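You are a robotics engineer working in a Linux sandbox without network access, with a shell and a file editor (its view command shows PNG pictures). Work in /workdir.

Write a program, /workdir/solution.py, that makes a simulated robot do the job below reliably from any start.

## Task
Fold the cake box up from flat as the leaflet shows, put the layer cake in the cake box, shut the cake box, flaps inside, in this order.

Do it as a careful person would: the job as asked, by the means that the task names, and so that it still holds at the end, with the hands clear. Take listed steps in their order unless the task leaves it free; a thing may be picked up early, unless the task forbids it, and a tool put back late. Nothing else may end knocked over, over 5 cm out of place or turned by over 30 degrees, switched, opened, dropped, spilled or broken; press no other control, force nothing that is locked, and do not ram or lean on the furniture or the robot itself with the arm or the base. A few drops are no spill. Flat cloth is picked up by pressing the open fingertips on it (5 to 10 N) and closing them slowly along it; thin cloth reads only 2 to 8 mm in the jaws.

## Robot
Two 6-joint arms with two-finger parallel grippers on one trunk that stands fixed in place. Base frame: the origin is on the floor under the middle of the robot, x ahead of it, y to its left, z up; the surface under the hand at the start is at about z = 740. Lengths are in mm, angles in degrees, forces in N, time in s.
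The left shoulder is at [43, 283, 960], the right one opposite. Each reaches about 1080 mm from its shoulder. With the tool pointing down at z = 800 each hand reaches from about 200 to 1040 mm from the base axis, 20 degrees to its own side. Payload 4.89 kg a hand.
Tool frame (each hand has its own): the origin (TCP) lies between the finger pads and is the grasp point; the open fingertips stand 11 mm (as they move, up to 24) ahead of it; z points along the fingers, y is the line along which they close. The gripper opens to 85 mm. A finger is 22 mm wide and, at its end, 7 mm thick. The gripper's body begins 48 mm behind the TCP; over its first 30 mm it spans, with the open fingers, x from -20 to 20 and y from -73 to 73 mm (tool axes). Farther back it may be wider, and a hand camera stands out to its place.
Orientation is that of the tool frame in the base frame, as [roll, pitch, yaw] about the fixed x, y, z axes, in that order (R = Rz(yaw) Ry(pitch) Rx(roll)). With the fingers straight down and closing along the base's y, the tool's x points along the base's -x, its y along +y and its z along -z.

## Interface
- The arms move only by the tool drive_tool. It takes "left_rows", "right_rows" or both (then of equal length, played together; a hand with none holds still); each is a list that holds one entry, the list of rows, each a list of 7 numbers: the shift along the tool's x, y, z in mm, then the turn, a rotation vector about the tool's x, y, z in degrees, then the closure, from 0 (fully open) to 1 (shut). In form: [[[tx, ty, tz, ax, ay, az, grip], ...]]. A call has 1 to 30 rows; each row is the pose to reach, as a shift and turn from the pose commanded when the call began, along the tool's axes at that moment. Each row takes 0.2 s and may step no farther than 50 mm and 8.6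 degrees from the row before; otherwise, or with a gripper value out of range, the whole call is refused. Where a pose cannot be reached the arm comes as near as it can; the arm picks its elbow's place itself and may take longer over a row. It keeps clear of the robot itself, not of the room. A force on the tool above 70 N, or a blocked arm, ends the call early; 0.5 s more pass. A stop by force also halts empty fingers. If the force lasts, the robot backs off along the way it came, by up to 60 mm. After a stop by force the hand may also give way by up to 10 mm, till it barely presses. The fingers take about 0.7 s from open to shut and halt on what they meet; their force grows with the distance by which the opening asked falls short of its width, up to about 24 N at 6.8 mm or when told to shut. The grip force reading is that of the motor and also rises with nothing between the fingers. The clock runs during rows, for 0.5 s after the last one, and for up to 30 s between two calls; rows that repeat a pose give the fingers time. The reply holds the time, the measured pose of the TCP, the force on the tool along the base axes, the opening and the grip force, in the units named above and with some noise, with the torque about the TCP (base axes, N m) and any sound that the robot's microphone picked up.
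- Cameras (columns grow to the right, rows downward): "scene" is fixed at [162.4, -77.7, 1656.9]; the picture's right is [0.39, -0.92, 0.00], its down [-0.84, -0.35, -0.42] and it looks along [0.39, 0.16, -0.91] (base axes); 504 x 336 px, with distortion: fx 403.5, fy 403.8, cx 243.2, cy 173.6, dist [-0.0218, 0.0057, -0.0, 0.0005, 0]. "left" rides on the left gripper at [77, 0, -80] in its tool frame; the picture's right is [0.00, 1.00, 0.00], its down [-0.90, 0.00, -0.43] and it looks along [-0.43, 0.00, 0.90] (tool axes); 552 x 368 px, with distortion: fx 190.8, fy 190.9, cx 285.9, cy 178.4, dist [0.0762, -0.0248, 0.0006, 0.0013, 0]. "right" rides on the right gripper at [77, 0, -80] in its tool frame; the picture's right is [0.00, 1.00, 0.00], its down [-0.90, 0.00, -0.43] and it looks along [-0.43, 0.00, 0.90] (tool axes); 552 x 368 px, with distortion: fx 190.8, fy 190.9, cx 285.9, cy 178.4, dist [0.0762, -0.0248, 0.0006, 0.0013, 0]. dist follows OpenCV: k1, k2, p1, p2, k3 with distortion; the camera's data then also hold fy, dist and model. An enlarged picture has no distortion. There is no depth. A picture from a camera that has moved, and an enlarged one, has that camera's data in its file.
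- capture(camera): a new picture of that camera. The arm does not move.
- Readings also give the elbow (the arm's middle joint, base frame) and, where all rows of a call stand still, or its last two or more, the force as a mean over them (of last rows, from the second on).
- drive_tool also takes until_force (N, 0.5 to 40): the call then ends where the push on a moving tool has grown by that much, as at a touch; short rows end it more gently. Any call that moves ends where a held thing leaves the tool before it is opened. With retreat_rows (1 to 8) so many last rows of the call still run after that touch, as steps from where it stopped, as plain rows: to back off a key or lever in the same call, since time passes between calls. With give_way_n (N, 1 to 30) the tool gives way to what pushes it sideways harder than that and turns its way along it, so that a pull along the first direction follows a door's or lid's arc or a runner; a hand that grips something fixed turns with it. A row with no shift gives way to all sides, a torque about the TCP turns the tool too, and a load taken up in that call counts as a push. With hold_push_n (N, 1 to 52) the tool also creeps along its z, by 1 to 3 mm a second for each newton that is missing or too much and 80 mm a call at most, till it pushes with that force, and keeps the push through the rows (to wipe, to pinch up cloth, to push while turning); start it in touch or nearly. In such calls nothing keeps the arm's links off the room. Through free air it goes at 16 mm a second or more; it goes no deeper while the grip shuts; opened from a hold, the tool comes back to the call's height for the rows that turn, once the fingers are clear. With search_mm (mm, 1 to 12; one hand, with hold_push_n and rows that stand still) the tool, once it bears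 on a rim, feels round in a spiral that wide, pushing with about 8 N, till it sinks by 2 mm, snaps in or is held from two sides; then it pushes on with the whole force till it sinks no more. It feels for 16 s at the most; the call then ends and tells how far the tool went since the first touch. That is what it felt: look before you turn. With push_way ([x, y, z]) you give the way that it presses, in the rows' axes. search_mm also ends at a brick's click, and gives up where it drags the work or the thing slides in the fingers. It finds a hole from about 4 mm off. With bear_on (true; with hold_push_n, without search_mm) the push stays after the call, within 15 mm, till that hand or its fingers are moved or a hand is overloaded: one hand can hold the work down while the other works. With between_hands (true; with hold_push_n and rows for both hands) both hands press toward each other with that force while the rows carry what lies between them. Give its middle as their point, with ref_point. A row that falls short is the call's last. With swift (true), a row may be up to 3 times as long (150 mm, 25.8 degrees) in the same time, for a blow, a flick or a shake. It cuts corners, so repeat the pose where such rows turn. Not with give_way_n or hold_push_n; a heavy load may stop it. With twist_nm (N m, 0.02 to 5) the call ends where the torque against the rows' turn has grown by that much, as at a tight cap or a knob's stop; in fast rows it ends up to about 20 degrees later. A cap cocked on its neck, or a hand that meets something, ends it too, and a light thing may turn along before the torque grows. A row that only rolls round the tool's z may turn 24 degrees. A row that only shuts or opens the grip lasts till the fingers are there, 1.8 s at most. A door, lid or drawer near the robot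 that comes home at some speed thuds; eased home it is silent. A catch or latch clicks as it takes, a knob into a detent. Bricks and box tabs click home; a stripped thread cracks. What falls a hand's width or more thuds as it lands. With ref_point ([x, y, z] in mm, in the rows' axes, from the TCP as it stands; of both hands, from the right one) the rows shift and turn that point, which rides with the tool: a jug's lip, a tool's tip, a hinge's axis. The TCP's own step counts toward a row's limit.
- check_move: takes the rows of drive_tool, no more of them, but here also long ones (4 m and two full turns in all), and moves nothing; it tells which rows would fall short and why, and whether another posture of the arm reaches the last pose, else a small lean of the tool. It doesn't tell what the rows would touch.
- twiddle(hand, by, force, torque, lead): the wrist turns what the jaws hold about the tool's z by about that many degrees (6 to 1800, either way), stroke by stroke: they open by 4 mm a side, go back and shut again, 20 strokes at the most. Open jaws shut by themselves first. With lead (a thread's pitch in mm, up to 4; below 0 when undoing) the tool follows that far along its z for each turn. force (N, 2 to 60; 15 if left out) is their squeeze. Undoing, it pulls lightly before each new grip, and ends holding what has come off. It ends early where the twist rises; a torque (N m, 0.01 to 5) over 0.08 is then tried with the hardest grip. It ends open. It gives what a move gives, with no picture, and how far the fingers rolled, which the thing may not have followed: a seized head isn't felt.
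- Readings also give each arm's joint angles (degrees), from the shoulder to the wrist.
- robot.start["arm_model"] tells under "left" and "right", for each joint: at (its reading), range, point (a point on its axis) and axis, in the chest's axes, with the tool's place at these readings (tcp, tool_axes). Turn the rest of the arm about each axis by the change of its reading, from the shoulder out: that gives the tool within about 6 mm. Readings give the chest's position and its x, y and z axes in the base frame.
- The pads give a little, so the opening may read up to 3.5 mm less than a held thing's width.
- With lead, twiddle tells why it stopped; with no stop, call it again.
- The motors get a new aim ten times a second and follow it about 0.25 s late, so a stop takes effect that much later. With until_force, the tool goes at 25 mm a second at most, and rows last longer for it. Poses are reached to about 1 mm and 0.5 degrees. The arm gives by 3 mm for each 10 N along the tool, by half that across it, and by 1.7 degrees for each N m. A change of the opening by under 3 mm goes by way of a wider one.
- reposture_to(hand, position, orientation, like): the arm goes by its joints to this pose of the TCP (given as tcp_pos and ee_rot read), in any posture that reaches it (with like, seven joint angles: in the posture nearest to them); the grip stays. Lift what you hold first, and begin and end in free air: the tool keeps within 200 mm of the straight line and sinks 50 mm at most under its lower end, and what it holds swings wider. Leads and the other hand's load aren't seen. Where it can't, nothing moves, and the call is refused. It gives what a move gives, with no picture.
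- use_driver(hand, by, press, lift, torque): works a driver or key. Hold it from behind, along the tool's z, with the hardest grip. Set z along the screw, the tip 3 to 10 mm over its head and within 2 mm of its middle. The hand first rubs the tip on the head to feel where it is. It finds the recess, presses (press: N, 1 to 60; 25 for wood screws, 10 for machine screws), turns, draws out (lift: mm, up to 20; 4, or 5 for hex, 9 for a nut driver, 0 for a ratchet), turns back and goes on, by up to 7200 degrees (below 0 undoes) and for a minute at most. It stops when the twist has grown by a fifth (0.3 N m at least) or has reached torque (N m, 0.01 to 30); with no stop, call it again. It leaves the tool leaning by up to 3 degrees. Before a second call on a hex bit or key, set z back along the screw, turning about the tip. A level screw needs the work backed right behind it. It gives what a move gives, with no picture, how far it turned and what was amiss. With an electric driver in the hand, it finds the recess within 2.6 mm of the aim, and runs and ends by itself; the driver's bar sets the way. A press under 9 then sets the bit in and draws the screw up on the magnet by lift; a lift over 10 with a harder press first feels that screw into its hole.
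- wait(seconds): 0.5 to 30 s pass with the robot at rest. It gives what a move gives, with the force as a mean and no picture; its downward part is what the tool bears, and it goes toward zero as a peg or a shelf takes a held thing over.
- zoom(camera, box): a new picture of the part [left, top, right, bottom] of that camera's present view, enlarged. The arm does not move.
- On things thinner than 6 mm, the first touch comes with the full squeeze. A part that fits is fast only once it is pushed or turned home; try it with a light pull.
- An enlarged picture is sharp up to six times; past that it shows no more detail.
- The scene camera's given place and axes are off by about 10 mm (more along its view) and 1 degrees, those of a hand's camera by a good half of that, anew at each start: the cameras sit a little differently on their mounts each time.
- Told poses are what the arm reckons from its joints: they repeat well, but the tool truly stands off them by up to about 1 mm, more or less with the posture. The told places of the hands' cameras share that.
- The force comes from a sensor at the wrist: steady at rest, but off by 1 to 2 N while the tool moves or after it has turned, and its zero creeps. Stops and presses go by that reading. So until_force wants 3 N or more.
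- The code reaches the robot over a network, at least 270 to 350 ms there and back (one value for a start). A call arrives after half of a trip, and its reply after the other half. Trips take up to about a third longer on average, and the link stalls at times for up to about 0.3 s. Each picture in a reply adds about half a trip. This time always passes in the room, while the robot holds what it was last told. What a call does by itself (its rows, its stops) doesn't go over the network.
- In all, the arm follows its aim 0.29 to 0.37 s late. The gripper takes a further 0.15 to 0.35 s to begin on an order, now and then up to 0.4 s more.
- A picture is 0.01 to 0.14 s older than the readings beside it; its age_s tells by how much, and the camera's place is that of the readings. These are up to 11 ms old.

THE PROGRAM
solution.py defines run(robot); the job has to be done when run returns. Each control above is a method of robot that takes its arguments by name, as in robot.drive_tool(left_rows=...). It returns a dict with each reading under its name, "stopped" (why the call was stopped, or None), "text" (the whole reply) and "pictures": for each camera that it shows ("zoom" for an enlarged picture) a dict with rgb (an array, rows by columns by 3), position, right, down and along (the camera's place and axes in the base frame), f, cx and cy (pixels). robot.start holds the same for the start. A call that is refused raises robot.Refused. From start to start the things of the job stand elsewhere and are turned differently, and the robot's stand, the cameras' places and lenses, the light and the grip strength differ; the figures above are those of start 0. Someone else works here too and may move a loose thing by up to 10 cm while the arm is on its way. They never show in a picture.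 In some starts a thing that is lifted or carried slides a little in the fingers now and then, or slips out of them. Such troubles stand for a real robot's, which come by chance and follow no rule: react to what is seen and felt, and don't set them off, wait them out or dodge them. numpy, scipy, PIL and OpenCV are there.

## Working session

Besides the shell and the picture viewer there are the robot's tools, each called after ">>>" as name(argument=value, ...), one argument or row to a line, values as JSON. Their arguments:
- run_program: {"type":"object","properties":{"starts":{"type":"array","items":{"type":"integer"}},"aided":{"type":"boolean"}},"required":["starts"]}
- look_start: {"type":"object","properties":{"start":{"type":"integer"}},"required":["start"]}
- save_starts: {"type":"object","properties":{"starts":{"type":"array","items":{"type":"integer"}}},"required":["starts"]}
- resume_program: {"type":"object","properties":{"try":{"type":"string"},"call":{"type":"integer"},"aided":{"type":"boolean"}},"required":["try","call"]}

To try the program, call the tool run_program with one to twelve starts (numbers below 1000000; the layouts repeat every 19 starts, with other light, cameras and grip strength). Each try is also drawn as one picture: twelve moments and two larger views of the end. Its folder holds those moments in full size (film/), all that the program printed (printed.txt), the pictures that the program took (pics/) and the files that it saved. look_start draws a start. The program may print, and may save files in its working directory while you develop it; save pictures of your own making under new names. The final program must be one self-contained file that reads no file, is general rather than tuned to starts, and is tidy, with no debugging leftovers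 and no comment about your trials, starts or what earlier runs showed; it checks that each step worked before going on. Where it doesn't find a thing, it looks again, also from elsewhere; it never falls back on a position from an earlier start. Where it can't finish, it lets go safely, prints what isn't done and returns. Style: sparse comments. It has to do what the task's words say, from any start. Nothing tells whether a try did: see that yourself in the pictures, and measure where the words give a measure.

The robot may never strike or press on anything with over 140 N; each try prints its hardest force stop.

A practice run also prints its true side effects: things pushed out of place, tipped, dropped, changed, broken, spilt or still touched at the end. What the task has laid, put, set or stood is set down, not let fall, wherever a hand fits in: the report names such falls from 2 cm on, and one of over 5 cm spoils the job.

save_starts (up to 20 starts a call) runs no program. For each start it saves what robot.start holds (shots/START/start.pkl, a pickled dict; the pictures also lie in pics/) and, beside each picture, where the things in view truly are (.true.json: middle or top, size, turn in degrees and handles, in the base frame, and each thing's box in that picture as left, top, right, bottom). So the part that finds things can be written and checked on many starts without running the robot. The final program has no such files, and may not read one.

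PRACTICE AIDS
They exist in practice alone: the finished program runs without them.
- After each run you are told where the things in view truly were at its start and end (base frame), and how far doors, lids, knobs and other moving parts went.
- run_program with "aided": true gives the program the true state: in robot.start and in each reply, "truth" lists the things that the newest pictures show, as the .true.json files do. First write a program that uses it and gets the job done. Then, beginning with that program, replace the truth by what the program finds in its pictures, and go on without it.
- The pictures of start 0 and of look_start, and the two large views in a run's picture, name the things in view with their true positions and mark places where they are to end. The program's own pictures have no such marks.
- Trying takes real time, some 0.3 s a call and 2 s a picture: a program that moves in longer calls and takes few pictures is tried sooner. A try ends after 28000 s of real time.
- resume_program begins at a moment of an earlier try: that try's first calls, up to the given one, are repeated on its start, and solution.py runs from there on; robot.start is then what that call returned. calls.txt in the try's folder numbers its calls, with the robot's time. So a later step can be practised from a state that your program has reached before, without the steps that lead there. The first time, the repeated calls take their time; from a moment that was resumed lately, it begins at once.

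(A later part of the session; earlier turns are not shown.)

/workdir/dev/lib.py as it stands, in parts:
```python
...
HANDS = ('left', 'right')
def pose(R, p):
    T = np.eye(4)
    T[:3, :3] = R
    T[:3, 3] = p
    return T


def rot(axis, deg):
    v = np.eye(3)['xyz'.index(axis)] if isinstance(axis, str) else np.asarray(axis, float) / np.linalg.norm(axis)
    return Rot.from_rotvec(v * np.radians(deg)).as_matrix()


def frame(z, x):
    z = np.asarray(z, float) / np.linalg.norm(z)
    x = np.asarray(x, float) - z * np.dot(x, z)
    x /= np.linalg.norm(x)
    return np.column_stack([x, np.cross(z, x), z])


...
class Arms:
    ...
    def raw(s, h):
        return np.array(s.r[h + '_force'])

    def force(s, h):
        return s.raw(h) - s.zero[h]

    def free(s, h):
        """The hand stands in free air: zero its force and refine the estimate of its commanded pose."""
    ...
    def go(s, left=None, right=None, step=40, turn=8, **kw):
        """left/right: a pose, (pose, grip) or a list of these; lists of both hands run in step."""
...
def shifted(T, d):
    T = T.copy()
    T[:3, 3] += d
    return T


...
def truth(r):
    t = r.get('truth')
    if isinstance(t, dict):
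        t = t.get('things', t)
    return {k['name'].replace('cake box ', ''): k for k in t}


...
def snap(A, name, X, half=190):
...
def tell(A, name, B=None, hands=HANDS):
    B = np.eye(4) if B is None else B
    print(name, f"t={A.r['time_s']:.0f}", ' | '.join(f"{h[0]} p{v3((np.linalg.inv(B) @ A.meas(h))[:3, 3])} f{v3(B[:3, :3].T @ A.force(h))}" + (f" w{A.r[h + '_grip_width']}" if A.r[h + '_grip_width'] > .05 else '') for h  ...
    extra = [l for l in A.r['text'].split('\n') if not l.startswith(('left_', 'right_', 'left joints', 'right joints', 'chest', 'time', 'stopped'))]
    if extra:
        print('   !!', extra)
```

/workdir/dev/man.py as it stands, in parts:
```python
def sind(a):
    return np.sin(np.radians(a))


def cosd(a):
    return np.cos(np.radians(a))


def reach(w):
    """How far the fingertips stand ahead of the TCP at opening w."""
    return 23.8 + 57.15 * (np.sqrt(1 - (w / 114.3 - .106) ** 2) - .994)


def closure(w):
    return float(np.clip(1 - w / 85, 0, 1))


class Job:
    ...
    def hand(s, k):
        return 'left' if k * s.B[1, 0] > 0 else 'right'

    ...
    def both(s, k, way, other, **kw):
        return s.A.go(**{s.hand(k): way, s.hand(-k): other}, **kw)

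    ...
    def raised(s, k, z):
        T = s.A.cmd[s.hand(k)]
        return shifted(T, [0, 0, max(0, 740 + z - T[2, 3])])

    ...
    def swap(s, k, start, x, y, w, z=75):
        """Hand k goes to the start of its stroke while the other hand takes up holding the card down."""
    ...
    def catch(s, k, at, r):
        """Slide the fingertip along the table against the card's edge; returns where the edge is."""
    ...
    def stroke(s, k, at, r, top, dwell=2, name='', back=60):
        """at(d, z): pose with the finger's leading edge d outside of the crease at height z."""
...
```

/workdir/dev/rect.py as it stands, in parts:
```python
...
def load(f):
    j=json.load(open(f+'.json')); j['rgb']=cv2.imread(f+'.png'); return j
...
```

```bash
cd /workdir; python3 - <<'E'
import json
t=json.load(open('start0/pics/000_scene.true.json')) if __import__('os').path.exists('start0/pics/000_scene.true.json') else json.load(open('shots/0/pics/'+[f for f in __import__('os').listdir('shots/0/pics') if 'scene.true' in f][0]))
print(json.dumps(t)[:6000])
E
```

```text
{"time_s": 0.0, "things": [{"name": "cake box", "centre": [437.0, 150.0, 741.0], "size": [182.0, 99.0, 2.0], "yaw": -40.0, "tilt": 0, "foot_top_z": [740.0, 742.0], "box": [148, 172, 235, 239]}, {"name": "layer cake", "centre": [497.0, -134.0, 767.0], "size": [140.0, 52.0, 30.0], "yaw": -42.0, "tilt": 0, "foot_top_z": [752.0, 782.0], "box": [281, 197, 346, 245]}, {"name": "cake box inside", "top": [437.0, 151.0, 742.0], "size": [156.0, 66.0], "yaw": -40.0}, {"name": "cake board", "centre": [497.0, -134.0, 746.0], "size": [200.0, 130.0, 12.0], "yaw": -46.0, "tilt": 0, "foot_top_z": [740.0, 752.0], "box": [263, 185, 362, 265]}, {"name": "cake box lid", "centre": [525.0, 256.0, 741.0], "moves": "turns", "axis": [0.76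, -0.64, 0.0], "pivot": [496.0, 220.0, 741.0], "now": 0.0, "shut_open": [90.0, 0.0], "box": [130, 131, 208, 188]}, {"name": "cake box back wall", "centre": [482.0, 204.0, 741.0], "moves": "turns", "axis": [0.76, -0.64, 0.0], "pivot": [469.0, 188.0, 741.0], "now": 0.0, "shut_open": [90.0, 0.0], "box": [142, 158, 216, 203]}, {"name": "cake box lid flap", "centre": [566.0, 304.0, 741.0], "handles": [[572.0, 311.0, 741.0]], "moves": "turns", "axis": [0.76, -0.64, 0.0], "pivot": [555.0, 291.0, 741.0], "now": 0.0, "shut_open": [90.0, 0.0], "box": [131, 124, 191, 158]}, {"name": "cake box right lid wing", "centre": [606.0, 192.0, 741.0], "handles": [[621.0, 192.0, 741.0]], "moves": "turns", "axis": [-0.64, -0.76, 0.0], "pivot": [593.0, 200.0, 741.0], "now": 0.0, "shut_open": [90.0, 0.0], "box": [193, 131, 213, 157]}, {"name": "cake box left lid wing", "centre": [449.0, 324.0, 741.0], "handles": [[446.0, 339.0, 741.0]], "moves": "turns", "axis": [0.64, 0.76, 0.0], "pivot": [459.0, 312.0, 741.0], "now": 0.0, "shut_open": [90.0, 0.0], "box": [119, 161, 142, 188]}, {"name": "cake box right front ear", "centre": [474.0, 22.0, 741.0], "handles": [[458.0, 8.0, 741.0]], "moves": "turns", "axis": [-0.76, 0.64, 0.0], "pivot": [492.0, 42.0, 741.0], "now": -0.0, "shut_open": [90.0, 0.0], "box": [235, 197, 256, 223]}, {"name": "cake box right side", "centre": [522.0, 78.0, 741.0], "moves": "turns", "axis": [-0.64, -0.76, 0.0], "pivot": [506.0, 92.0, 741.0], "now": -0.0, "shut_open": [90.0, 0.0], "box": [217, 166, 249, 204]}, {"name": "cake box left side", "centre": [351.0, 223.0, 741.0], "moves": "turns", "axis": [0.64, 0.76, 0.0], "pivot": [367.0, 209.0, 741.0], "now": -0.0, "shut_open": [90.0, 0.0], "box": [132, 204, 164, 246]}, {"name": "box leaflet", "centre": [782.0, 163.0, 873.0], "size":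 [420.0, 193.0, 265.0], "yaw": -97.0, "tilt": 0, "foot_top_z": [740.0, 1005.0], "box": [157, -2, 341, 153]}, {"name": "cake box front wall", "centre": [391.0, 96.0, 741.0], "moves": "turns", "axis": [-0.76, 0.64, 0.0], "pivot": [405.0, 112.0, 741.0], "now": -0.0, "shut_open": [90.0, 0.0], "box": [164, 205, 243, 255]}, {"name": "cake box wall top", "centre": [376.0, 78.0, 741.0], "moves": "turns", "axis": [-0.76, 0.64, 0.0], "pivot": [378.0, 80.0, 741.0], "now": -0.0, "shut_open": [90.0, 0.0], "box": [173, 220, 242, 256]}, {"name": "cake box left front ear", "centre": [303.0, 166.0, 741.0], "handles": [[297.0, 144.0, 741.0]], "moves": "turns", "axis": [-0.76, 0.64, 0.0], "pivot": [320.0, 187.0, 741.0], "now": -0.0, "shut_open": [90.0, 0.0], "box": [148, 239, 173, 265]}]}
```

View /workdir/runs/026_start18/film.png

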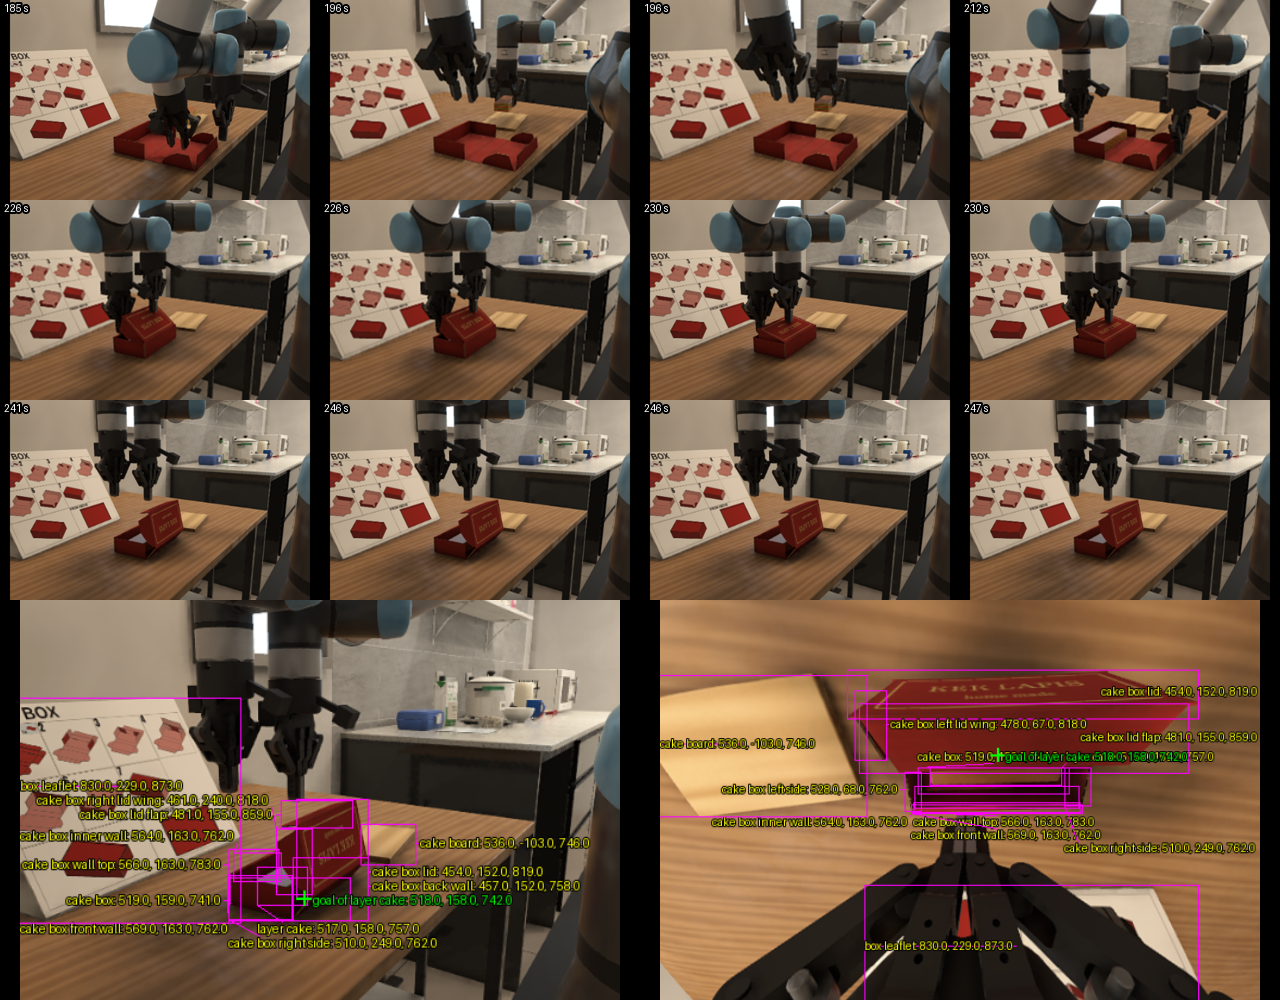

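```bash
cd /workdir; cat dev/rect.py; ls shots/0/pics; ls runs/002_start12/ runs/002_start12/pics | head -40; ls runs/003_start3 | head -30
```

```text
import json,cv2,numpy as np,sys
from scipy.spatial.transform import Rotation as Rot
def load(f):
    j=json.load(open(f+'.json')); j['rgb']=cv2.imread(f+'.png'); return j
def rect(p,c,yaw,x0,x1,y0,y1,s,z=741.5):
    xs=np.arange(x0,x1,1/s); ys=np.arange(y1,y0,-1/s)
    X,Y=np.meshgrid(xs,ys); a=np.radians(yaw)
    P=np.stack([c[0]+X*np.cos(a)-Y*np.sin(a),c[1]+X*np.sin(a)+Y*np.cos(a),X*0+z],-1)-p['position']
    d=P@p['along']
    return cv2.remap(p['rgb'],(p['cx']+p['f']*(P@p['right'])/d).astype('f4'),(p['cy']+p['f']*(P@p['down'])/d).astype('f4'),cv2.INTER_CUBIC)
000_left.json
000_left.png
000_left.true.json
000_right.json
000_right.png
000_right.true.json
000_scene.json
000_scene.png
000_scene.true.json
runs/002_start12/:
b1.png
b2.png
b3.png
blank.png
cake.png
calls.txt
film
film.png
l1.png
l2.png
l3.png
l4.png
l5.png
l6.png
leaf.png
pics
printed.txt
solution.py

runs/002_start12/pics:
000_left.json
000_left.png
000_right.json
000_right.png
000_scene.json
000_scene.png
001_zoom.json
001_zoom.png
002_zoom.json
002_zoom.png
003_zoom.json
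003_zoom.png
004_zoom.json
004_zoom.png
005_zoom.json
005_zoom.png
006_zoom.json
006_zoom.png
007_zoom.json
calls.txt
film
film.png
pics
printed.txt
s1.png
solution.py
```

```bash
cd /workdir; python3 - <<'E'
import cv2
for n in ['leaf','l1','l2','l3','l4','l5','l6']:
    print(n, cv2.imread(f'runs/002_start12/{n}.png').shape)
E
cat dev/mont.py; python3 dev/mont.py 3 1 runs/002_start12/l[1-6].png
```

```text
leaf (332, 504, 3)
l1 (332, 504, 3)
l2 (332, 504, 3)
l3 (332, 504, 3)
l4 (332, 504, 3)
l5 (332, 504, 3)
l6 (332, 504, 3)
import sys,glob,cv2,numpy as np,os
# mont.py cols scale files...
cols=int(sys.argv[1]); sc=float(sys.argv[2]); fs=sys.argv[3:]
ims=[]
for f in fs:
    im=cv2.imread(f); im=cv2.resize(im,(int(504*sc),int(336*sc)),interpolation=cv2.INTER_AREA if sc<1 else cv2.INTER_CUBIC)
    cv2.putText(im,os.path.basename(f)[:-4],(4,14),0,.5,(255,255,0),1,cv2.LINE_AA); ims.append(im)
while len(ims)%cols: ims.append(ims[0]*0)
cv2.imwrite('/workdir/pics/m.png',np.vstack([np.hstack(ims[i:i+cols]) for i in range(0,len(ims),cols)]))
```

View /workdir/pics/m.png

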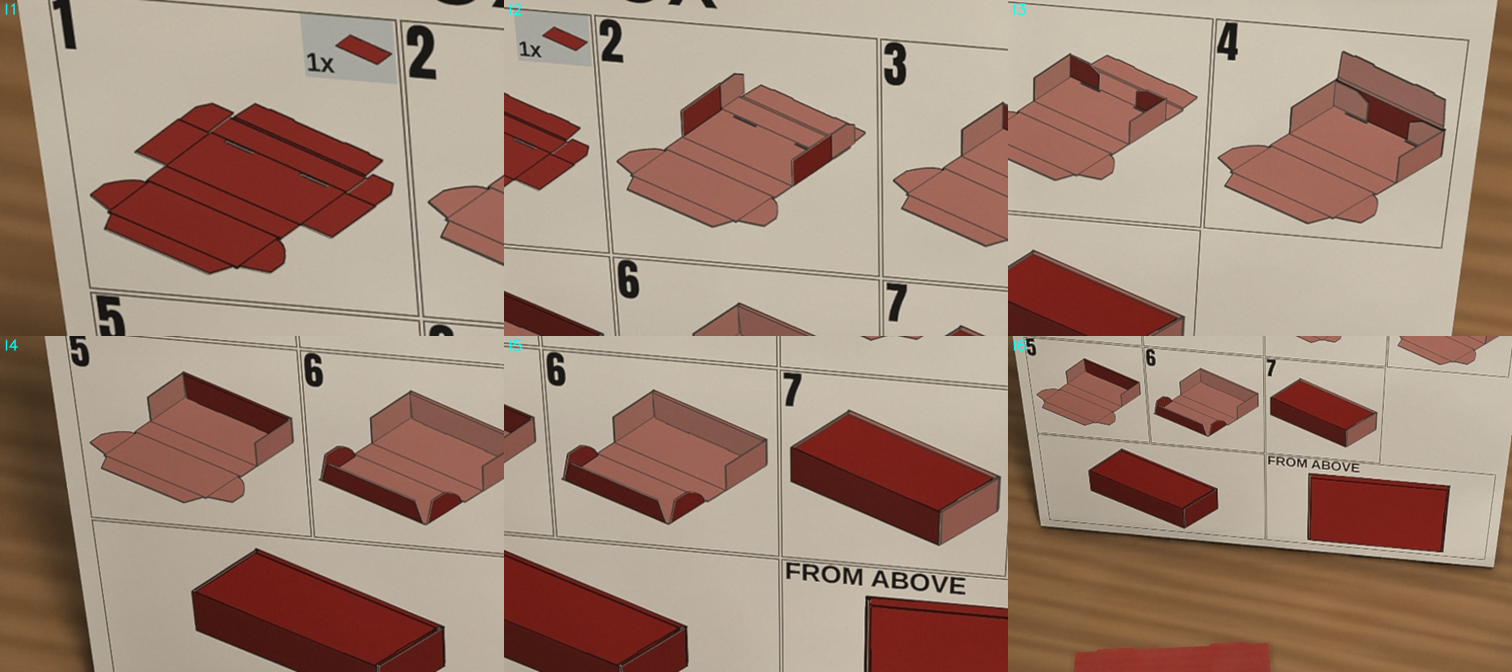

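```bash
cd /workdir; tail -n 22 runs/022_start18/calls.txt | cut -c1-220; cat runs/022_start18/printed.txt | cut -c1-200; cat dev/e10.py
```

```text
37 82.4 s drive_tool
38 82.9 s zoom
39 87.1 s drive_tool
40 90.8 s drive_tool
41 92.5 s drive_tool
42 92.9 s zoom
43 97.0 s drive_tool
44 103.5 s drive_tool
45 105.3 s drive_tool
46 107.3 s drive_tool
47 109.5 s drive_tool
48 111.0 s drive_tool
49 112.4 s drive_tool
50 113.8 s drive_tool
51 115.4 s drive_tool
52 116.7 s drive_tool
53 118.1 s drive_tool
54 119.5 s drive_tool
55 119.9 s capture
56 120.5 s zoom
57 122.1 s drive_tool
58 123.7 s drive_tool
press 43 t=111 r p[-50.6 -47.6 72.2] f[-0.9 0.2 5.6] box 517,158,741 y94 t0 LS=88 RS=88 RE=90 FW=91 WT=52 IW=126
press 37 t=112 r p[-50.7 -47.1 71.7] f[-3.0 1.2 17.1] box 517,158,741 y94 t0 LS=88 RS=88 RE=90 FW=90 WT=60 IW=120 BW=-0
press 31 t=114 r p[-50.6 -46.7 69.8] f[-1.9 1.4 25.4] box 517,158,741 y94 t0 LS=89 RS=89 RE=90 FW=90 WT=77 IW=104 BW=-0
   stop: stopped in row 2 (left hand): the held thing left the tool; the comman
press 26 t=117 r p[-50.8 -46.0 69.4] f[-3.4 -0.2 35.4] box 516,158,741 y94 t0 LS=89 RS=89 RE=90 FW=90 WT=89 IW=91
press 22 t=118 r p[-50.7 -46.0 69.2] f[-3.8 -0.1 41.6] box 516,158,741 y94 t0 LS=89 RS=89 RE=90 FW=90 WT=91 IW=90
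press 18 t=120 r p[-50.7 -45.8 69.0] f[-4.8 -0.7 49.3] box 516,159,741 y94 t0 LS=89 RS=89 RE=90 FW=91 WT=93 IW=88
  > r6 box 516,159,741 y94 t0 LS=90 RS=90 RE=90 FW=91 WT=94 IW=87
open t=124 l p[20.4 -47.0 44.2] f[2.2 -1.5 -0.6] w30.4 box 517,159,741 y94 t0 LS=90 RS=90 RE=90 FW=89 WT=93 IW=86

def run(robot):
    J = Job(robot); A = J.A
    k = -1 if J.hand(-1) == 'left' else 1
    T = A.cmd['left']
    A.zero['right'] = np.zeros(3); A.resync('right')
    J.go(k, [(shifted(T, J.B[:3, 1] * 0.5), closure(9))])
    T = A.cmd['left']
    J.go(k, [(T, closure(6))])
    press = lambda z: (J.at([-k * 52, -48 + max(0, 46 - z) * .25, z], [-k, 0, 0], (11, 0, 23.8), (-20 * k, 0)), 1)
    J.go(-k, [J.raised(-k, 90), press(70), press(56)])
    A.free('right')
    for z in (43, 37, 31, 26, 22, 18):
        J.go(-k, [press(z)] * 2)
        J.tell(f'press {z}', -k)
        if A.force('right')[2] > 56 or 'click' in A.r['text']: break
    J.snap('r6')
    J.go(-k, [press(50), press(90)])
    J.go(k, [(T, closure(30))])
    J.tell('open', k)
```

```bash
cd /workdir; tail -n 25 runs/026_start18/calls.txt | cut -c1-160
```

```text
98 205.1 s drive_tool
99 205.5 s capture
100 206.0 s zoom
101 212.4 s drive_tool
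102 213.6 s drive_tool
103 215.6 s drive_tool
104 217.2 s drive_tool
105 219.0 s drive_tool
106 222.8 s drive_tool
107 225.8 s drive_tool
108 227.2 s drive_tool
109 228.6 s drive_tool
110 230.0 s drive_tool
111 230.4 s capture
112 231.0 s zoom
113 233.0 s drive_tool
114 234.5 s drive_tool
115 236.1 s drive_tool
116 237.6 s drive_tool
117 240.7 s drive_tool
118 241.1 s capture
119 241.6 s zoom
120 245.7 s wait
121 246.1 s capture
122 246.7 s zoom
```

```bash
cd /workdir; cat > dev/e14.py <<'E'

def run(robot):
    J = Job(robot); A = J.A
    k = -1 if J.hand(-1) == 'left' else 1
    A.zero['right'] = A.raw('right') - [0, 0, 2.6]
    T = A.cmd['right']
    for dz in (2, 4, 6, 8, 11, 14):
        J.go(-k, [shifted(T, [0, 0, -dz])] * 2)
        J.tell(f'down {dz}', -k)
        if A.force('right')[2] > 18: break
    J.snap('d1')
    A.r = robot.wait(seconds=10)
    J.tell('wait', -k)
    for dz in (0, -4, -10, -20, -40):
        J.go(-k, [shifted(T, [0, 0, -dz])] * 3)
        J.tell(f'up {dz}', -k)
    J.go(-k, [J.raised(-k, 150)])
    J.tell('off', -k)
E
sh dev/mk.sh lib.py man.py e14.py; cat dev/mk.sh
```

```text
#!/bin/bash
cd /workdir/dev; cat "$@" > ../solution.py; python3 -m py_compile ../solution.py
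```

>>> resume_program(
  try="026_start18",
  call=116,
  aided=true,
)

```text
start 18: the program ran to its end; ended at 266 s after 14 calls; force stops 0; side effects: none; picture: runs/027_start18/film.png
truly, at the start (base frame, mm): cake box middle [515.0, 159.0, 741.0], turned 94.0 degrees; layer cake middle [536.0, -103.0, 767.0], turned 105.0 degrees; cake box inside top [514.0, 159.0, 742.0], turned 94.0 degrees; cake board middle [536.0, -103.0, 746.0], turned 101.0 degrees; cake box left side middle [524.0, 47.0, 741.0], turned to -0.0 degrees (shut 90.0, open 0.0); cake box left front ear middle [598.0, 53.0, 741.0], turned to -0.0 degrees (shut 90.0, open 0.0); cake box right front ear middle [580.0, 276.0, 741.0], turned to -0.0 degrees (shut 90.0, open 0.0); cake box right side middle [506.0, 271.0, 741.0], turned to -0.0 degrees (shut 90.0, open 0.0); cake box left lid wing middle [383.0, 46.0, 741.0], turned to 0.0 degrees (shut 90.0, open 0.0); box leaflet middle [830.0, 229.0, 873.0], turned -84.0 degrees; cake box front wall middle [586.0, 164.0, 741.0], turned to -0.0 degrees (shut 90.0, open 0.0); cake box wall top middle [609.0, 166.0, 741.0], turned to -0.0 degrees (shut 90.0, open 0.0); cake box inner wall middle [632.0, 168.0, 741.0], turned to -0.0 degrees (shut 90.0, open 0.0); cake box back wall middle [445.0, 153.0, 741.0], turned to 0.0 degrees (shut 90.0, open 0.0); cake box right lid wing middle [367.0, 250.0, 741.0], turned to 0.0 degrees (shut 90.0, open 0.0); cake box lid middle [378.0, 148.0, 741.0], turned to 0.0 degrees (shut 90.0, open 0.0)
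truly, at the end (base frame, mm): cake box middle [519.0, 159.0, 741.0], turned 96.0 degrees; layer cake middle [517.0, 158.0, 757.0], turned 96.0 degrees; cake box inside top [518.0, 159.0, 742.0], turned 96.0 degrees; cake box lid flap middle [489.0, 156.0, 856.0], turned to 92.9 degrees (shut 90.0, open 0.0); cake box lid middle [459.0, 153.0, 818.0], turned to 55.4 degrees (shut 90.0, open 0.0); cake box left lid wing middle [482.0, 68.0, 816.0], turned to 91.9 degrees (shut 90.0, open 0.0); cake box wall top middle [567.0, 163.0, 783.0], turned to 92.4 degrees (shut 90.0, open 0.0); cake box inner wall middle [564.0, 163.0, 762.0], turned to 86.6 degrees (shut 90.0, open 0.0); cake box front wall middle [569.0, 164.0, 762.0], turned to 89.3 degrees (shut 90.0, open 0.0); cake box left side middle [528.0, 68.0, 762.0], turned to 89.4 degrees (shut 90.0, open 0.0); cake box right lid wing middle [465.0, 241.0, 816.0], turned to 91.8 degrees (shut 90.0, open 0.0); cake box back wall middle [457.0, 153.0, 758.0], turned to 52.4 degrees (shut 90.0, open 0.0); cake box right side middle [510.0, 250.0, 762.0], turned to 89.4 degrees (shut 90.0, open 0.0); box leaflet middle [830.0, 229.0, 873.0], turned -84.0 degrees; cake board middle [536.0, -103.0, 746.0], turned 101.0 degrees
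truly, parts that move: cake box left side turns from 90 (shut) to 0 (open) degrees: -0 at the start, -0 to 89.5 on the way, 89.4 at the end; cake box left front ear turns from 90 (shut) to 0 (open) degrees: -0 at the start, -0 to 89.6 on the way, 89.5 at the end; cake box right front ear turns from 90 (shut) to 0 (open) degrees: -0 at the start, -0 to -0 on the way, -0 at the end; cake box right side turns from 90 (shut) to 0 (open) degrees: -0 at the start, -0 to 89.5 on the way, 89.4 at the end; cake box left lid wing turns from 90 (shut) to 0 (open) degrees: 0 at the start, 0 to 92 on the way, 91.9 at the end; cake box front wall turns from 90 (shut) to 0 (open) degrees: -0 at the start, -0 to 89.3 on the way, 89.3 at the end; cake box wall top turns from 90 (shut) to 0 (open) degrees: -0 at the start, -0 to 92.7 on the way, 92.4 at the end; cake box inner wall turns from 90 (shut) to 0 (open) degrees: -0 at the start, -0 to 86.6 on the way, 86.6 at the end
down 2 t=239 r p[-31.1 -14.7 63.8] f[-1.0 1.2 6.2] box 519,159,741 y96 t0 LS=89 RS=89 LE=90 FW=89 WT=92 IW=86 BW=92 LID=92 LW=92 RW=92 FL=94
down 4 t=240 r p[-31.0 -14.8 63.6] f[-1.7 1.9 10.6] box 519,159,741 y96 t0 LS=89 RS=89 LE=90 FW=89 WT=92 IW=86 BW=92 LID=92 LW=92 RW=92 FL=94
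down 6 t=242 r p[-31.0 -14.9 63.5] f[-2.0 2.3 15.0] box 519,159,741 y96 t0 LS=89 RS=89 LE=90 FW=89 WT=92 IW=86 BW=92 LID=92 LW=92 RW=92 FL=94
down 8 t=243 r p[-31.0 -14.9 63.4] f[-2.1 2.9 16.9] box 519,159,741 y96 t0 LS=89 RS=89 LE=90 FW=89 WT=92 IW=86 BW=92 LID=92 LW=92 RW=92 FL=94
down 11 t=245 r p[-30.8 -15.1 63.1] f[-3.8 4.9 23.1] box 519,159,741 y96 t0 LS=89 RS=89 LE=90 FW=89 WT=92 IW=86 BW=92 LID=92 LW=92 RW=92 FL=94
  > d1 box 519,159,741 y96 t0 LS=89 RS=89 LE=90 FW=89 WT=92 IW=86 BW=92 LID=92 LW=92 RW=92 FL=94
wait t=256 r p[-30.6 -15.3 63.1] f[-2.9 3.5 23.0] box 519,159,741 y96 t0 LS=89 RS=89 LE=90 FW=89 WT=92 IW=87 BW=92 LID=92 LW=92 RW=92 FL=95
up 0 t=258 r p[-30.5 -15.2 64.0] f[0.1 0.9 2.9] box 519,159,741 y96 t0 LS=89 RS=89 LE=90 FW=89 WT=92 IW=87 BW=92 LID=92 LW=92 RW=92 FL=95
up -4 t=260 r p[-30.5 -14.9 66.9] f[0.1 0.6 0.2] box 519,159,741 y96 t0 LS=89 RS=89 LE=90 FW=89 WT=92 IW=87 BW=91 LID=90 LW=92 RW=92 FL=93
up -10 t=261 r p[-30.4 -14.9 73.3] f[-0.1 0.1 -0.3] box 519,159,741 y96 t0 LS=89 RS=89 LE=90 FW=89 WT=92 IW=87 BW=89 LID=86 LW=92 RW=92 FL=93
up -20 t=263 r p[-30.6 -14.8 82.8] f[0.4 0.3 -0.4] box 519,159,741 y96 t0 LS=89 RS=89 LE=90 FW=89 WT=92 IW=87 BW=86 LID=83 LW=92 RW=92 FL=93
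up -40 t=265 r p[-30.6 -14.6 102.9] f[0.4 0.4 -0.3] box 519,159,741 y96 t0 LS=89 RS=89 LE=90 FW=89 WT=92 IW=87 BW=80 LID=76 LW=92 RW=92 FL=93
off t=266 r p[-31.0 -14.3 148.7] f[-0.3 0.1 -0.5] box 519,159,741 y96 t0 LS=89 RS=89 LE=90 FW=89 WT=92 IW=87 BW=52 LID=55 LW=92 RW=92 FL=93
```

```bash
cd /workdir; cat > dev/e15a.py <<'E'

def prefix(J, flap_top=122):
    robot, A = J.robot, J.A
    k = -1 if J.hand(-1) == 'left' else 1
    J.go(k, [J.raised(k, 120)])
    wing = lambda k: lambda d, z: J.at([k * (87.5 + d), 150, z], [k, 0, 0], (-11, 0, 23.8))
    for j in (k, -k):
        J.swap(j, (wing(j)(40, 0), 1), 35, 113, 30)
        J.stroke(j, wing(j), 34.8, 88, name='wing', back=45)
    v = 1 if J.B[0, 1] < 0 else -1
    flap = lambda d, z: J.at([-k * 35, 183.6 + d, z], [0, v, 0], (-11 * v, 0, 23.8))
    J.go(-k, [J.raised(-k, 90), flap(40, 66), flap(40, 8)])
    A.free(J.hand(-k))
    J.stroke(-k, flap, 34, flap_top, name='flap', back=50)
    J.both(k, [J.raised(k, 150)], [J.raised(-k, 150)])
    J.tell('clear', k)
    c = truth(robot.capture(camera='scene'))['layer cake']
    C = lambda z: pose(frame([0, 0, -1], [cosd(c['yaw'] + 180), sind(c['yaw'] + 180), 0]), [*c['centre'][:2], z])
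    zg = 757 + reach(52)
    A.go(left=shifted(A.cmd['left'], [0, 150, 50]), right=[(C(890), 0)])
    A.go(right=[C(zg), (C(zg), closure(49))])
    P = lambda z: J.at([0, 2, z], [-k, 0, 0], (0, 0, reach(52) + 5))
    A.go(right=[C(zg + 45), P(57), P(57), P(8), P(1.2), P(1.2)], step=25)
    A.go(right=[(P(1.2), closure(58))])
    A.go(right=[P(110)])
    J.snap('c1')
E
cat > dev/e15b.py <<'E'

def shut(J):
    robot, A = J.robot, J.A
    k = -1 if J.hand(-1) == 'left' else 1
    j = -k
    v = 1 if J.B[0, 1] < 0 else -1
    W = 50
    def lid(y, z, f=0):
        return J.at([j * 45.4, y, z], rot('z', -j * 28 * f) @ [0, v, 0], (-11 * v, -j * v * W / 2, reach(W)), (15 * f * j, 0))
    hold = lambda y, z: (J.at([k * 55, y, z], [0, v, 0], (11 * v, 0, 23.8)), 1)
    J.both(j, [(lid(100, 110), closure(W)), lid(208, 70), lid(208, 8), lid(192, 8)], [J.raised(k, 200), hold(-40.5, 90), hold(-40.5, 50), hold(-40.5, 50)])
    for h in HANDS: A.free(h)
    J.go(k, [A.cmd[J.hand(k)]] * 5, hold_push_n=25, bear_on=True)
    J.tell('hold', k)
    at = lambda d, z: lid(49.6 + d, z)
    edge, d, z = J.catch(j, at, 134.8)
    def arc(a):
        fade = np.interp(a, [45, 90], [1, 0])
        R = 134.8 + (d - 134.8) * fade
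        return at(R * cosd(a) + .8 * (1 - fade), R * sind(a) - 10 * (1 - fade) + .4 + z * fade)
    J.go(j, [arc(a) for a in (1, 2.5, 5, 9, 14, 20, 27, 34, 42, 50, 58, 66, 78, 90)])
    J.tell('up', j)
    on = lambda a, t, s: (49.6 + 42 * cosd(92) - t * cosd(a) - s * sind(a), 42.8 + t * sind(a) - s * cosd(a))
    over = lambda a, t, f=0: lid(*on(a, t, -.8), f)
    J.go(j, [over(80, 70), over(70, 60), over(63, 57)], step=10)
    J.tell('63', j)
    guide = lambda a, x: J.at([k * x, *on(a, 60, 25)], [k, 0, 0], (-11, 0, 23.8), (15 * k, 0))
    J.go(k, [hold(-40.5, 52), hold(-70, 60), shifted(guide(63, 125), J.B[:3, 1] * -60), guide(63, 125)])
    J.both(k, [guide(63, 88)] * 2, [over(63, 57, 1)] * 2, step=12)
    J.tell('wings', j)
    J.snap('g1')
    J.both(k, [guide(a, 88) for a in (57, 51, 45, 39, 33)], [over(a, 56, 1) for a in (57, 51, 45, 39, 33)], step=8)
    J.tell('33', j)
    J.snap('g2')
    J.both(k, [guide(33, 118), shifted(guide(33, 118), J.B[:3, 1] * -75), hold(-80, 49), hold(-40.5, 49)], [over(33, 56, .5), over(33, 56, 0), over(33, 60, 0), over(33, 66, 0)], step=20)
    J.tell('flap', j)
    for part in ((28, 24), (20, 17, 14)):
        J.go(j, [over(p, 70) for p in part], step=10)
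        J.tell(f'over {part[-1]}', j)
        if A.force(J.hand(j))[2] > 12: return
    J.go(k, [hold(-52, 52), hold(-62, 70), hold(-62, 150)])
    J.go(j, [over(p, 72) for p in (10, 6, 3, 0, -3, -3)], step=10)
    J.tell('shut', j)
    J.go(j, [over(5, 72), over(15, 72), J.raised(j, 150)], step=10)
    J.tell('off', j)
    J.snap('c3')
    A.r = robot.wait(seconds=10)
    J.snap('c4')
E
cat > dev/e15.py <<'E'

def run(robot):
    J = Job(robot)
    prefix(J)
    shut(J)
E
sh dev/mk.sh lib.py man.py e15a.py e15b.py e15.py
```

```text
(no output)
```

>>> resume_program(
  try="022_start18",
  call=58,
  aided=true,
)

```text
start 18: the program ran to its end; ended at 262 s after 64 calls; force stops 0; side effects: cake box flap is still touched; picture: runs/028_start18/film.png
truly, at the start (base frame, mm): cake box middle [515.0, 159.0, 741.0], turned 94.0 degrees; layer cake middle [536.0, -103.0, 767.0], turned 105.0 degrees; cake box inside top [514.0, 159.0, 742.0], turned 94.0 degrees; cake board middle [536.0, -103.0, 746.0], turned 101.0 degrees; cake box left side middle [524.0, 47.0, 741.0], turned to -0.0 degrees (shut 90.0, open 0.0); cake box left front ear middle [598.0, 53.0, 741.0], turned to -0.0 degrees (shut 90.0, open 0.0); cake box right front ear middle [580.0, 276.0, 741.0], turned to -0.0 degrees (shut 90.0, open 0.0); cake box right side middle [506.0, 271.0, 741.0], turned to -0.0 degrees (shut 90.0, open 0.0); cake box left lid wing middle [383.0, 46.0, 741.0], turned to 0.0 degrees (shut 90.0, open 0.0); box leaflet middle [830.0, 229.0, 873.0], turned -84.0 degrees; cake box front wall middle [586.0, 164.0, 741.0], turned to -0.0 degrees (shut 90.0, open 0.0); cake box wall top middle [609.0, 166.0, 741.0], turned to -0.0 degrees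 (shut 90.0, open 0.0); cake box inner wall middle [632.0, 168.0, 741.0], turned to -0.0 degrees (shut 90.0, open 0.0); cake box back wall middle [445.0, 153.0, 741.0], turned to 0.0 degrees (shut 90.0, open 0.0); cake box right lid wing middle [367.0, 250.0, 741.0], turned to 0.0 degrees (shut 90.0, open 0.0); cake box lid middle [378.0, 148.0, 741.0], turned to 0.0 degrees (shut 90.0, open 0.0)
truly, at the end (base frame, mm): cake box middle [669.0, 182.0, 741.0], turned 107.0 degrees; layer cake middle [532.0, -104.0, 767.0], turned 101.0 degrees; cake box inside top [668.0, 182.0, 742.0], turned 107.0 degrees; cake box lid flap middle [543.0, 143.0, 862.0], turned to 11.1 degrees (shut 90.0, open 0.0); cake box left lid wing middle [605.0, 59.0, 812.0], turned to 44.9 degrees (shut 90.0, open 0.0); cake box right lid wing middle [546.0, 247.0, 812.0], turned to 43.3 degrees (shut 90.0, open 0.0); cake box lid middle [568.0, 151.0, 805.0], turned to 30.3 degrees (shut 90.0, open 0.0); cake box right side middle [642.0, 269.0, 762.0], turned to 89.5 degrees (shut 90.0, open 0.0); cake box back wall middle [605.0, 162.0, 752.0], turned to 32.4 degrees (shut 90.0, open 0.0); cake box wall top middle [715.0, 196.0, 783.0], turned to 93.3 degrees (shut 90.0, open 0.0); cake box right front ear middle [695.0, 258.0, 762.0], turned to 89.6 degrees (shut 90.0, open 0.0); cake box inner wall middle [712.0, 196.0, 762.0], turned to 85.7 degrees (shut 90.0, open 0.0); cake box front wall middle [717.0, 197.0, 762.0], turned to 89.3 degrees (shut 90.0, open 0.0); cake box left side middle [696.0, 95.0, 762.0], turned to 89.5 degrees (shut 90.0, open 0.0); cake box left front ear middle [733.0, 135.0, 762.0], turned to 89.6 degrees (shut 90.0, open 0.0); cake board middle [536.0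, -103.0, 746.0], turned 101.0 degrees
truly, parts that move: cake box left side turns from 90 (shut) to 0 (open) degrees: -0 at the start, -0 to 89.6 on the way, 89.5 at the end; cake box left front ear turns from 90 (shut) to 0 (open) degrees: -0 at the start, -0 to 89.6 on the way, 89.6 at the end; cake box right front ear turns from 90 (shut) to 0 (open) degrees: -0 at the start, -0 to 90.9 on the way, 89.6 at the end; cake box right side turns from 90 (shut) to 0 (open) degrees: -0 at the start, -0 to 89.6 on the way, 89.5 at the end; cake box left lid wing turns from 90 (shut) to 0 (open) degrees: 0 at the start, 0 to 89.9 on the way, 44.9 at the end; cake box front wall turns from 90 (shut) to 0 (open) degrees: -0 at the start, -0 to 90.6 on the way, 89.3 at the end; cake box wall top turns from 90 (shut) to 0 (open) degrees: -0 at the start, -0 to 94 on the way, 93.3 at the end; cake box inner wall turns from 90 (shut) to 0 (open) degrees: -0 at the start, -0 to 86.5 on the way, 85.7 at the end
1.6 42.5] f[-0.2 2.6 0.3] box 519,159,741 y95 t0 LS=90 RS=90 RE=90 FW=89 WT=92 IW=86 LW=45 RW=43 FL=125
flap rest t=176 r p[-34.8 214.6 41.0] f[-0.2 -0.1 -0.7] box 519,159,741 y95 t0 LS=90 RS=90 RE=90 FW=89 WT=92 IW=86 LW=45 RW=43 FL=64
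   stop: stopped in row 3 (left hand): the held thing left the tool; the comman
clear t=179 l p[30.3 115.0 149.5] f[-0.5 0.3 -1.6] w30.0 box 518,159,741 y95 t0 LS=90 RS=90 RE=90 FW=89 WT=92 IW=86 LW=45 RW=43 FL=64
   stop: stopped in row 8 (right hand): the held thing left the tool; the comma
  > c1 box 518,159,741 y95 t0 LS=90 RS=90 RE=90 FW=89 WT=92 IW=86 LW=45 RW=43 FL=64
hold t=206 l p[54.1 -51.5 66.9] f[2.7 0.9 25.6] box 524,161,743 y95 t3 LS=90 RS=90 RE=90 FW=89 WT=93 IW=86 LW=45 RW=43 FL=64
   catch z -1.3 d 126.6 at [128.1 -0.1] push 2.3 fz 3.9
up t=221 r p[-72.3 63.7 144.5] f[-4.6 8.4 -2.2] w49.2 box 528,160,742 y97 t0 LS=90 RS=90 RE=90 FW=89 WT=94 IW=86 BW=74 LID=14 LW=45 RW=43 FL=46
63 t=223 r p[-71.0 33.3 115.2] f[-0.1 0.2 1.4] w50.0 box 531,159,741 y99 t0 LS=90 RS=90 RE=91 FW=91 WT=94 IW=86 BW=58 LID=62 LW=45 RW=43 FL=-3
wings t=229 r p[-77.4 20.7 107.7] f[-0.4 -0.7 -0.9] w50.0 box 633,164,741 y104 t0 LS=90 RS=90 RE=90 FW=89 WT=93 IW=86 BW=34 LID=32 LW=45 RW=44 FL=3
  > g1 box 633,164,741 y104 t0 LS=90 RS=90 RE=90 FW=89 WT=93 IW=86 BW=34 LID=32 LW=45 RW=44 FL=3
33 t=232 r p[-77.6 -0.5 86.6] f[-0.9 -0.0 -0.2] w50.0 box 660,176,741 y106 t0 LS=90 RS=90 RE=90 FW=89 WT=93 IW=86 BW=29 LID=31 LW=45 RW=43 FL=4
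  > g2 box 660,176,741 y106 t0 LS=90 RS=90 RE=90 FW=89 WT=93 IW=86 BW=29 LID=31 LW=45 RW=43 FL=4
flap t=238 r p[-71.4 4.4 100.5] f[0.6 -0.4 -0.5] w50.0 box 663,179,741 y107 t0 LS=90 RS=90 RE=90 FW=89 WT=93 IW=86 BW=32 LID=31 LW=45 RW=43 FL=6
over 24 t=240 r p[-71.3 -5.0 93.2] f[0.1 -0.1 0.1] w50.0 box 662,180,741 y107 t0 LS=90 RS=90 RE=90 FW=89 WT=93 IW=86 BW=31 LID=36 LW=45 RW=43 FL=12
over 14 t=241 r p[-71.5 -8.6 81.4] f[0.2 -0.2 0.4] w50.0 box 661,180,741 y108 t0 LS=90 RS=90 RE=90 FW=89 WT=93 IW=86 BW=32 LID=36 LW=45 RW=43 FL=14
shut t=245 r p[-70.6 -12.9 60.7] f[-0.3 -0.4 0.8] w50.0 box 669,182,741 y107 t0 LS=90 RS=90 RE=90 FW=89 WT=93 IW=86 BW=34 LID=32 LW=45 RW=43 FL=12
off t=249 r p[-71.7 -13.2 149.6] f[-0.2 0.0 -0.4] w50.0 box 669,182,741 y107 t0 LS=90 RS=90 RE=90 FW=89 WT=93 IW=86 BW=32 LID=30 LW=45 RW=43 FL=11
  > c3 box 669,182,741 y107 t0 LS=90 RS=90 RE=90 FW=89 WT=93 IW=86 BW=32 LID=30 LW=45 RW=43 FL=11
  > c4 box 669,182,741 y107 t0 LS=90 RS=90 RE=90 FW=89 WT=93 IW=86 BW=32 LID=30 LW=45 RW=43 FL=11
```

View /workdir/runs/028_start18/film.png

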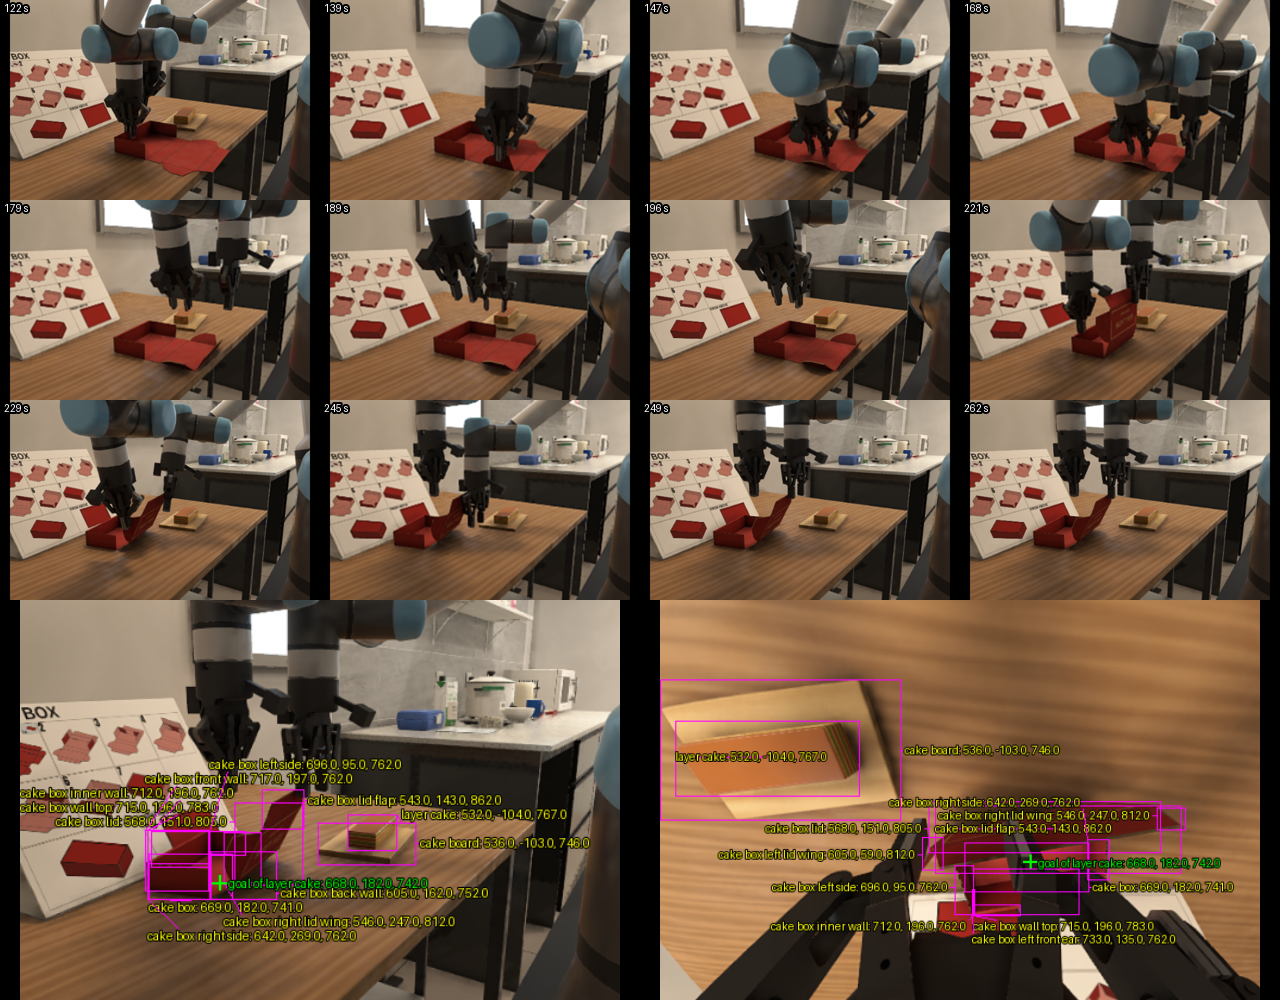

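```bash
cd /workdir; head -n 14 runs/028_start18/printed.txt | cut -c1-200; sed -n 80,112p runs/028_start18/calls.txt | tr '\n' ';'
```

```text
   catch z -0.5 d 31.4 at [33.7 -0.1] push 9.8 fz 4.9
wing top t=139 l p[99.6 150.6 50.9] f[1.7 0.1 -0.5] box 518,158,741 y94 t0 LS=90 RS=90 RE=90 FW=89 WT=93 IW=86 RW=86
wing rest t=141 l p[120.2 150.2 45.7] f[0.8 -1.0 0.0] box 518,158,741 y94 t0 LS=90 RS=90 RE=90 FW=89 WT=93 IW=86 RW=50
   catch z -0.1 d 32.6 at [35.8 0.3] push 11.7 fz 1.6
wing top t=152 r p[-100.5 150.4 51.8] f[-1.7 -1.0 -0.1] box 518,159,741 y94 t0 LS=90 RS=90 RE=90 FW=89 WT=93 IW=86 LW=90 RW=43
wing rest t=154 r p[-121.2 150.6 47.0] f[-0.1 -0.3 -0.9] box 518,159,741 y94 t0 LS=90 RS=90 RE=90 FW=89 WT=93 IW=86 LW=53 RW=43
   catch z -6.3 d 30.6 at [33.0 -6.0] push 6.9 fz 0.9
flap top t=174 r p[-35.0 181.6 42.5] f[-0.2 2.6 0.3] box 519,159,741 y95 t0 LS=90 RS=90 RE=90 FW=89 WT=92 IW=86 LW=45 RW=43 FL=125
flap rest t=176 r p[-34.8 214.6 41.0] f[-0.2 -0.1 -0.7] box 519,159,741 y95 t0 LS=90 RS=90 RE=90 FW=89 WT=92 IW=86 LW=45 RW=43 FL=64
   stop: stopped in row 3 (left hand): the held thing left the tool; the comman
clear t=179 l p[30.3 115.0 149.5] f[-0.5 0.3 -1.6] w30.0 box 518,159,741 y95 t0 LS=90 RS=90 RE=90 FW=89 WT=92 IW=86 LW=45 RW=43 FL=64
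   stop: stopped in row 8 (right hand): the held thing left the tool; the comma
  > c1 box 518,159,741 y95 t0 LS=90 RS=90 RE=90 FW=89 WT=92 IW=86 LW=45 RW=43 FL=64
hold t=206 l p[54.1 -51.5 66.9] f[2.7 0.9 25.6] box 524,161,743 y95 t3 LS=90 RS=90 RE=90 FW=89 WT=93 IW=86 LW=45 RW=43 FL=64
80 169.8 s drive_tool;81 173.7 s drive_tool;82 175.5 s drive_tool;83 176.9 s drive_tool;84 178.6 s drive_tool;85 178.9 s capture;86 182.8 s drive_tool;87 186.4 s drive_tool;88 188.8 s drive_tool;89 192.5 s drive_tool;90 194.1 s drive_tool;91 195.7 s drive_tool;92 196.2 s capture;93 196.8 s zoom;94 203.4 s drive_tool;95 205.5 s drive_tool;96 207.1 s drive_tool;97 208.7 s drive_tool;98 210.5 s drive_tool;99 212.2 s drive_tool;100 213.8 s drive_tool;101 215.4 s drive_tool;102 217.0 s drive_tool;103 220.8 s drive_tool;104 222.8 s drive_tool;105 227.0 s drive_tool;106 229.1 s drive_tool;107 229.5 s capture;108 230.0 s zoom;109 232.2 s drive_tool;110 232.6 s capture;111 233.1 s zoom;112 238.3 s drive_tool;
```

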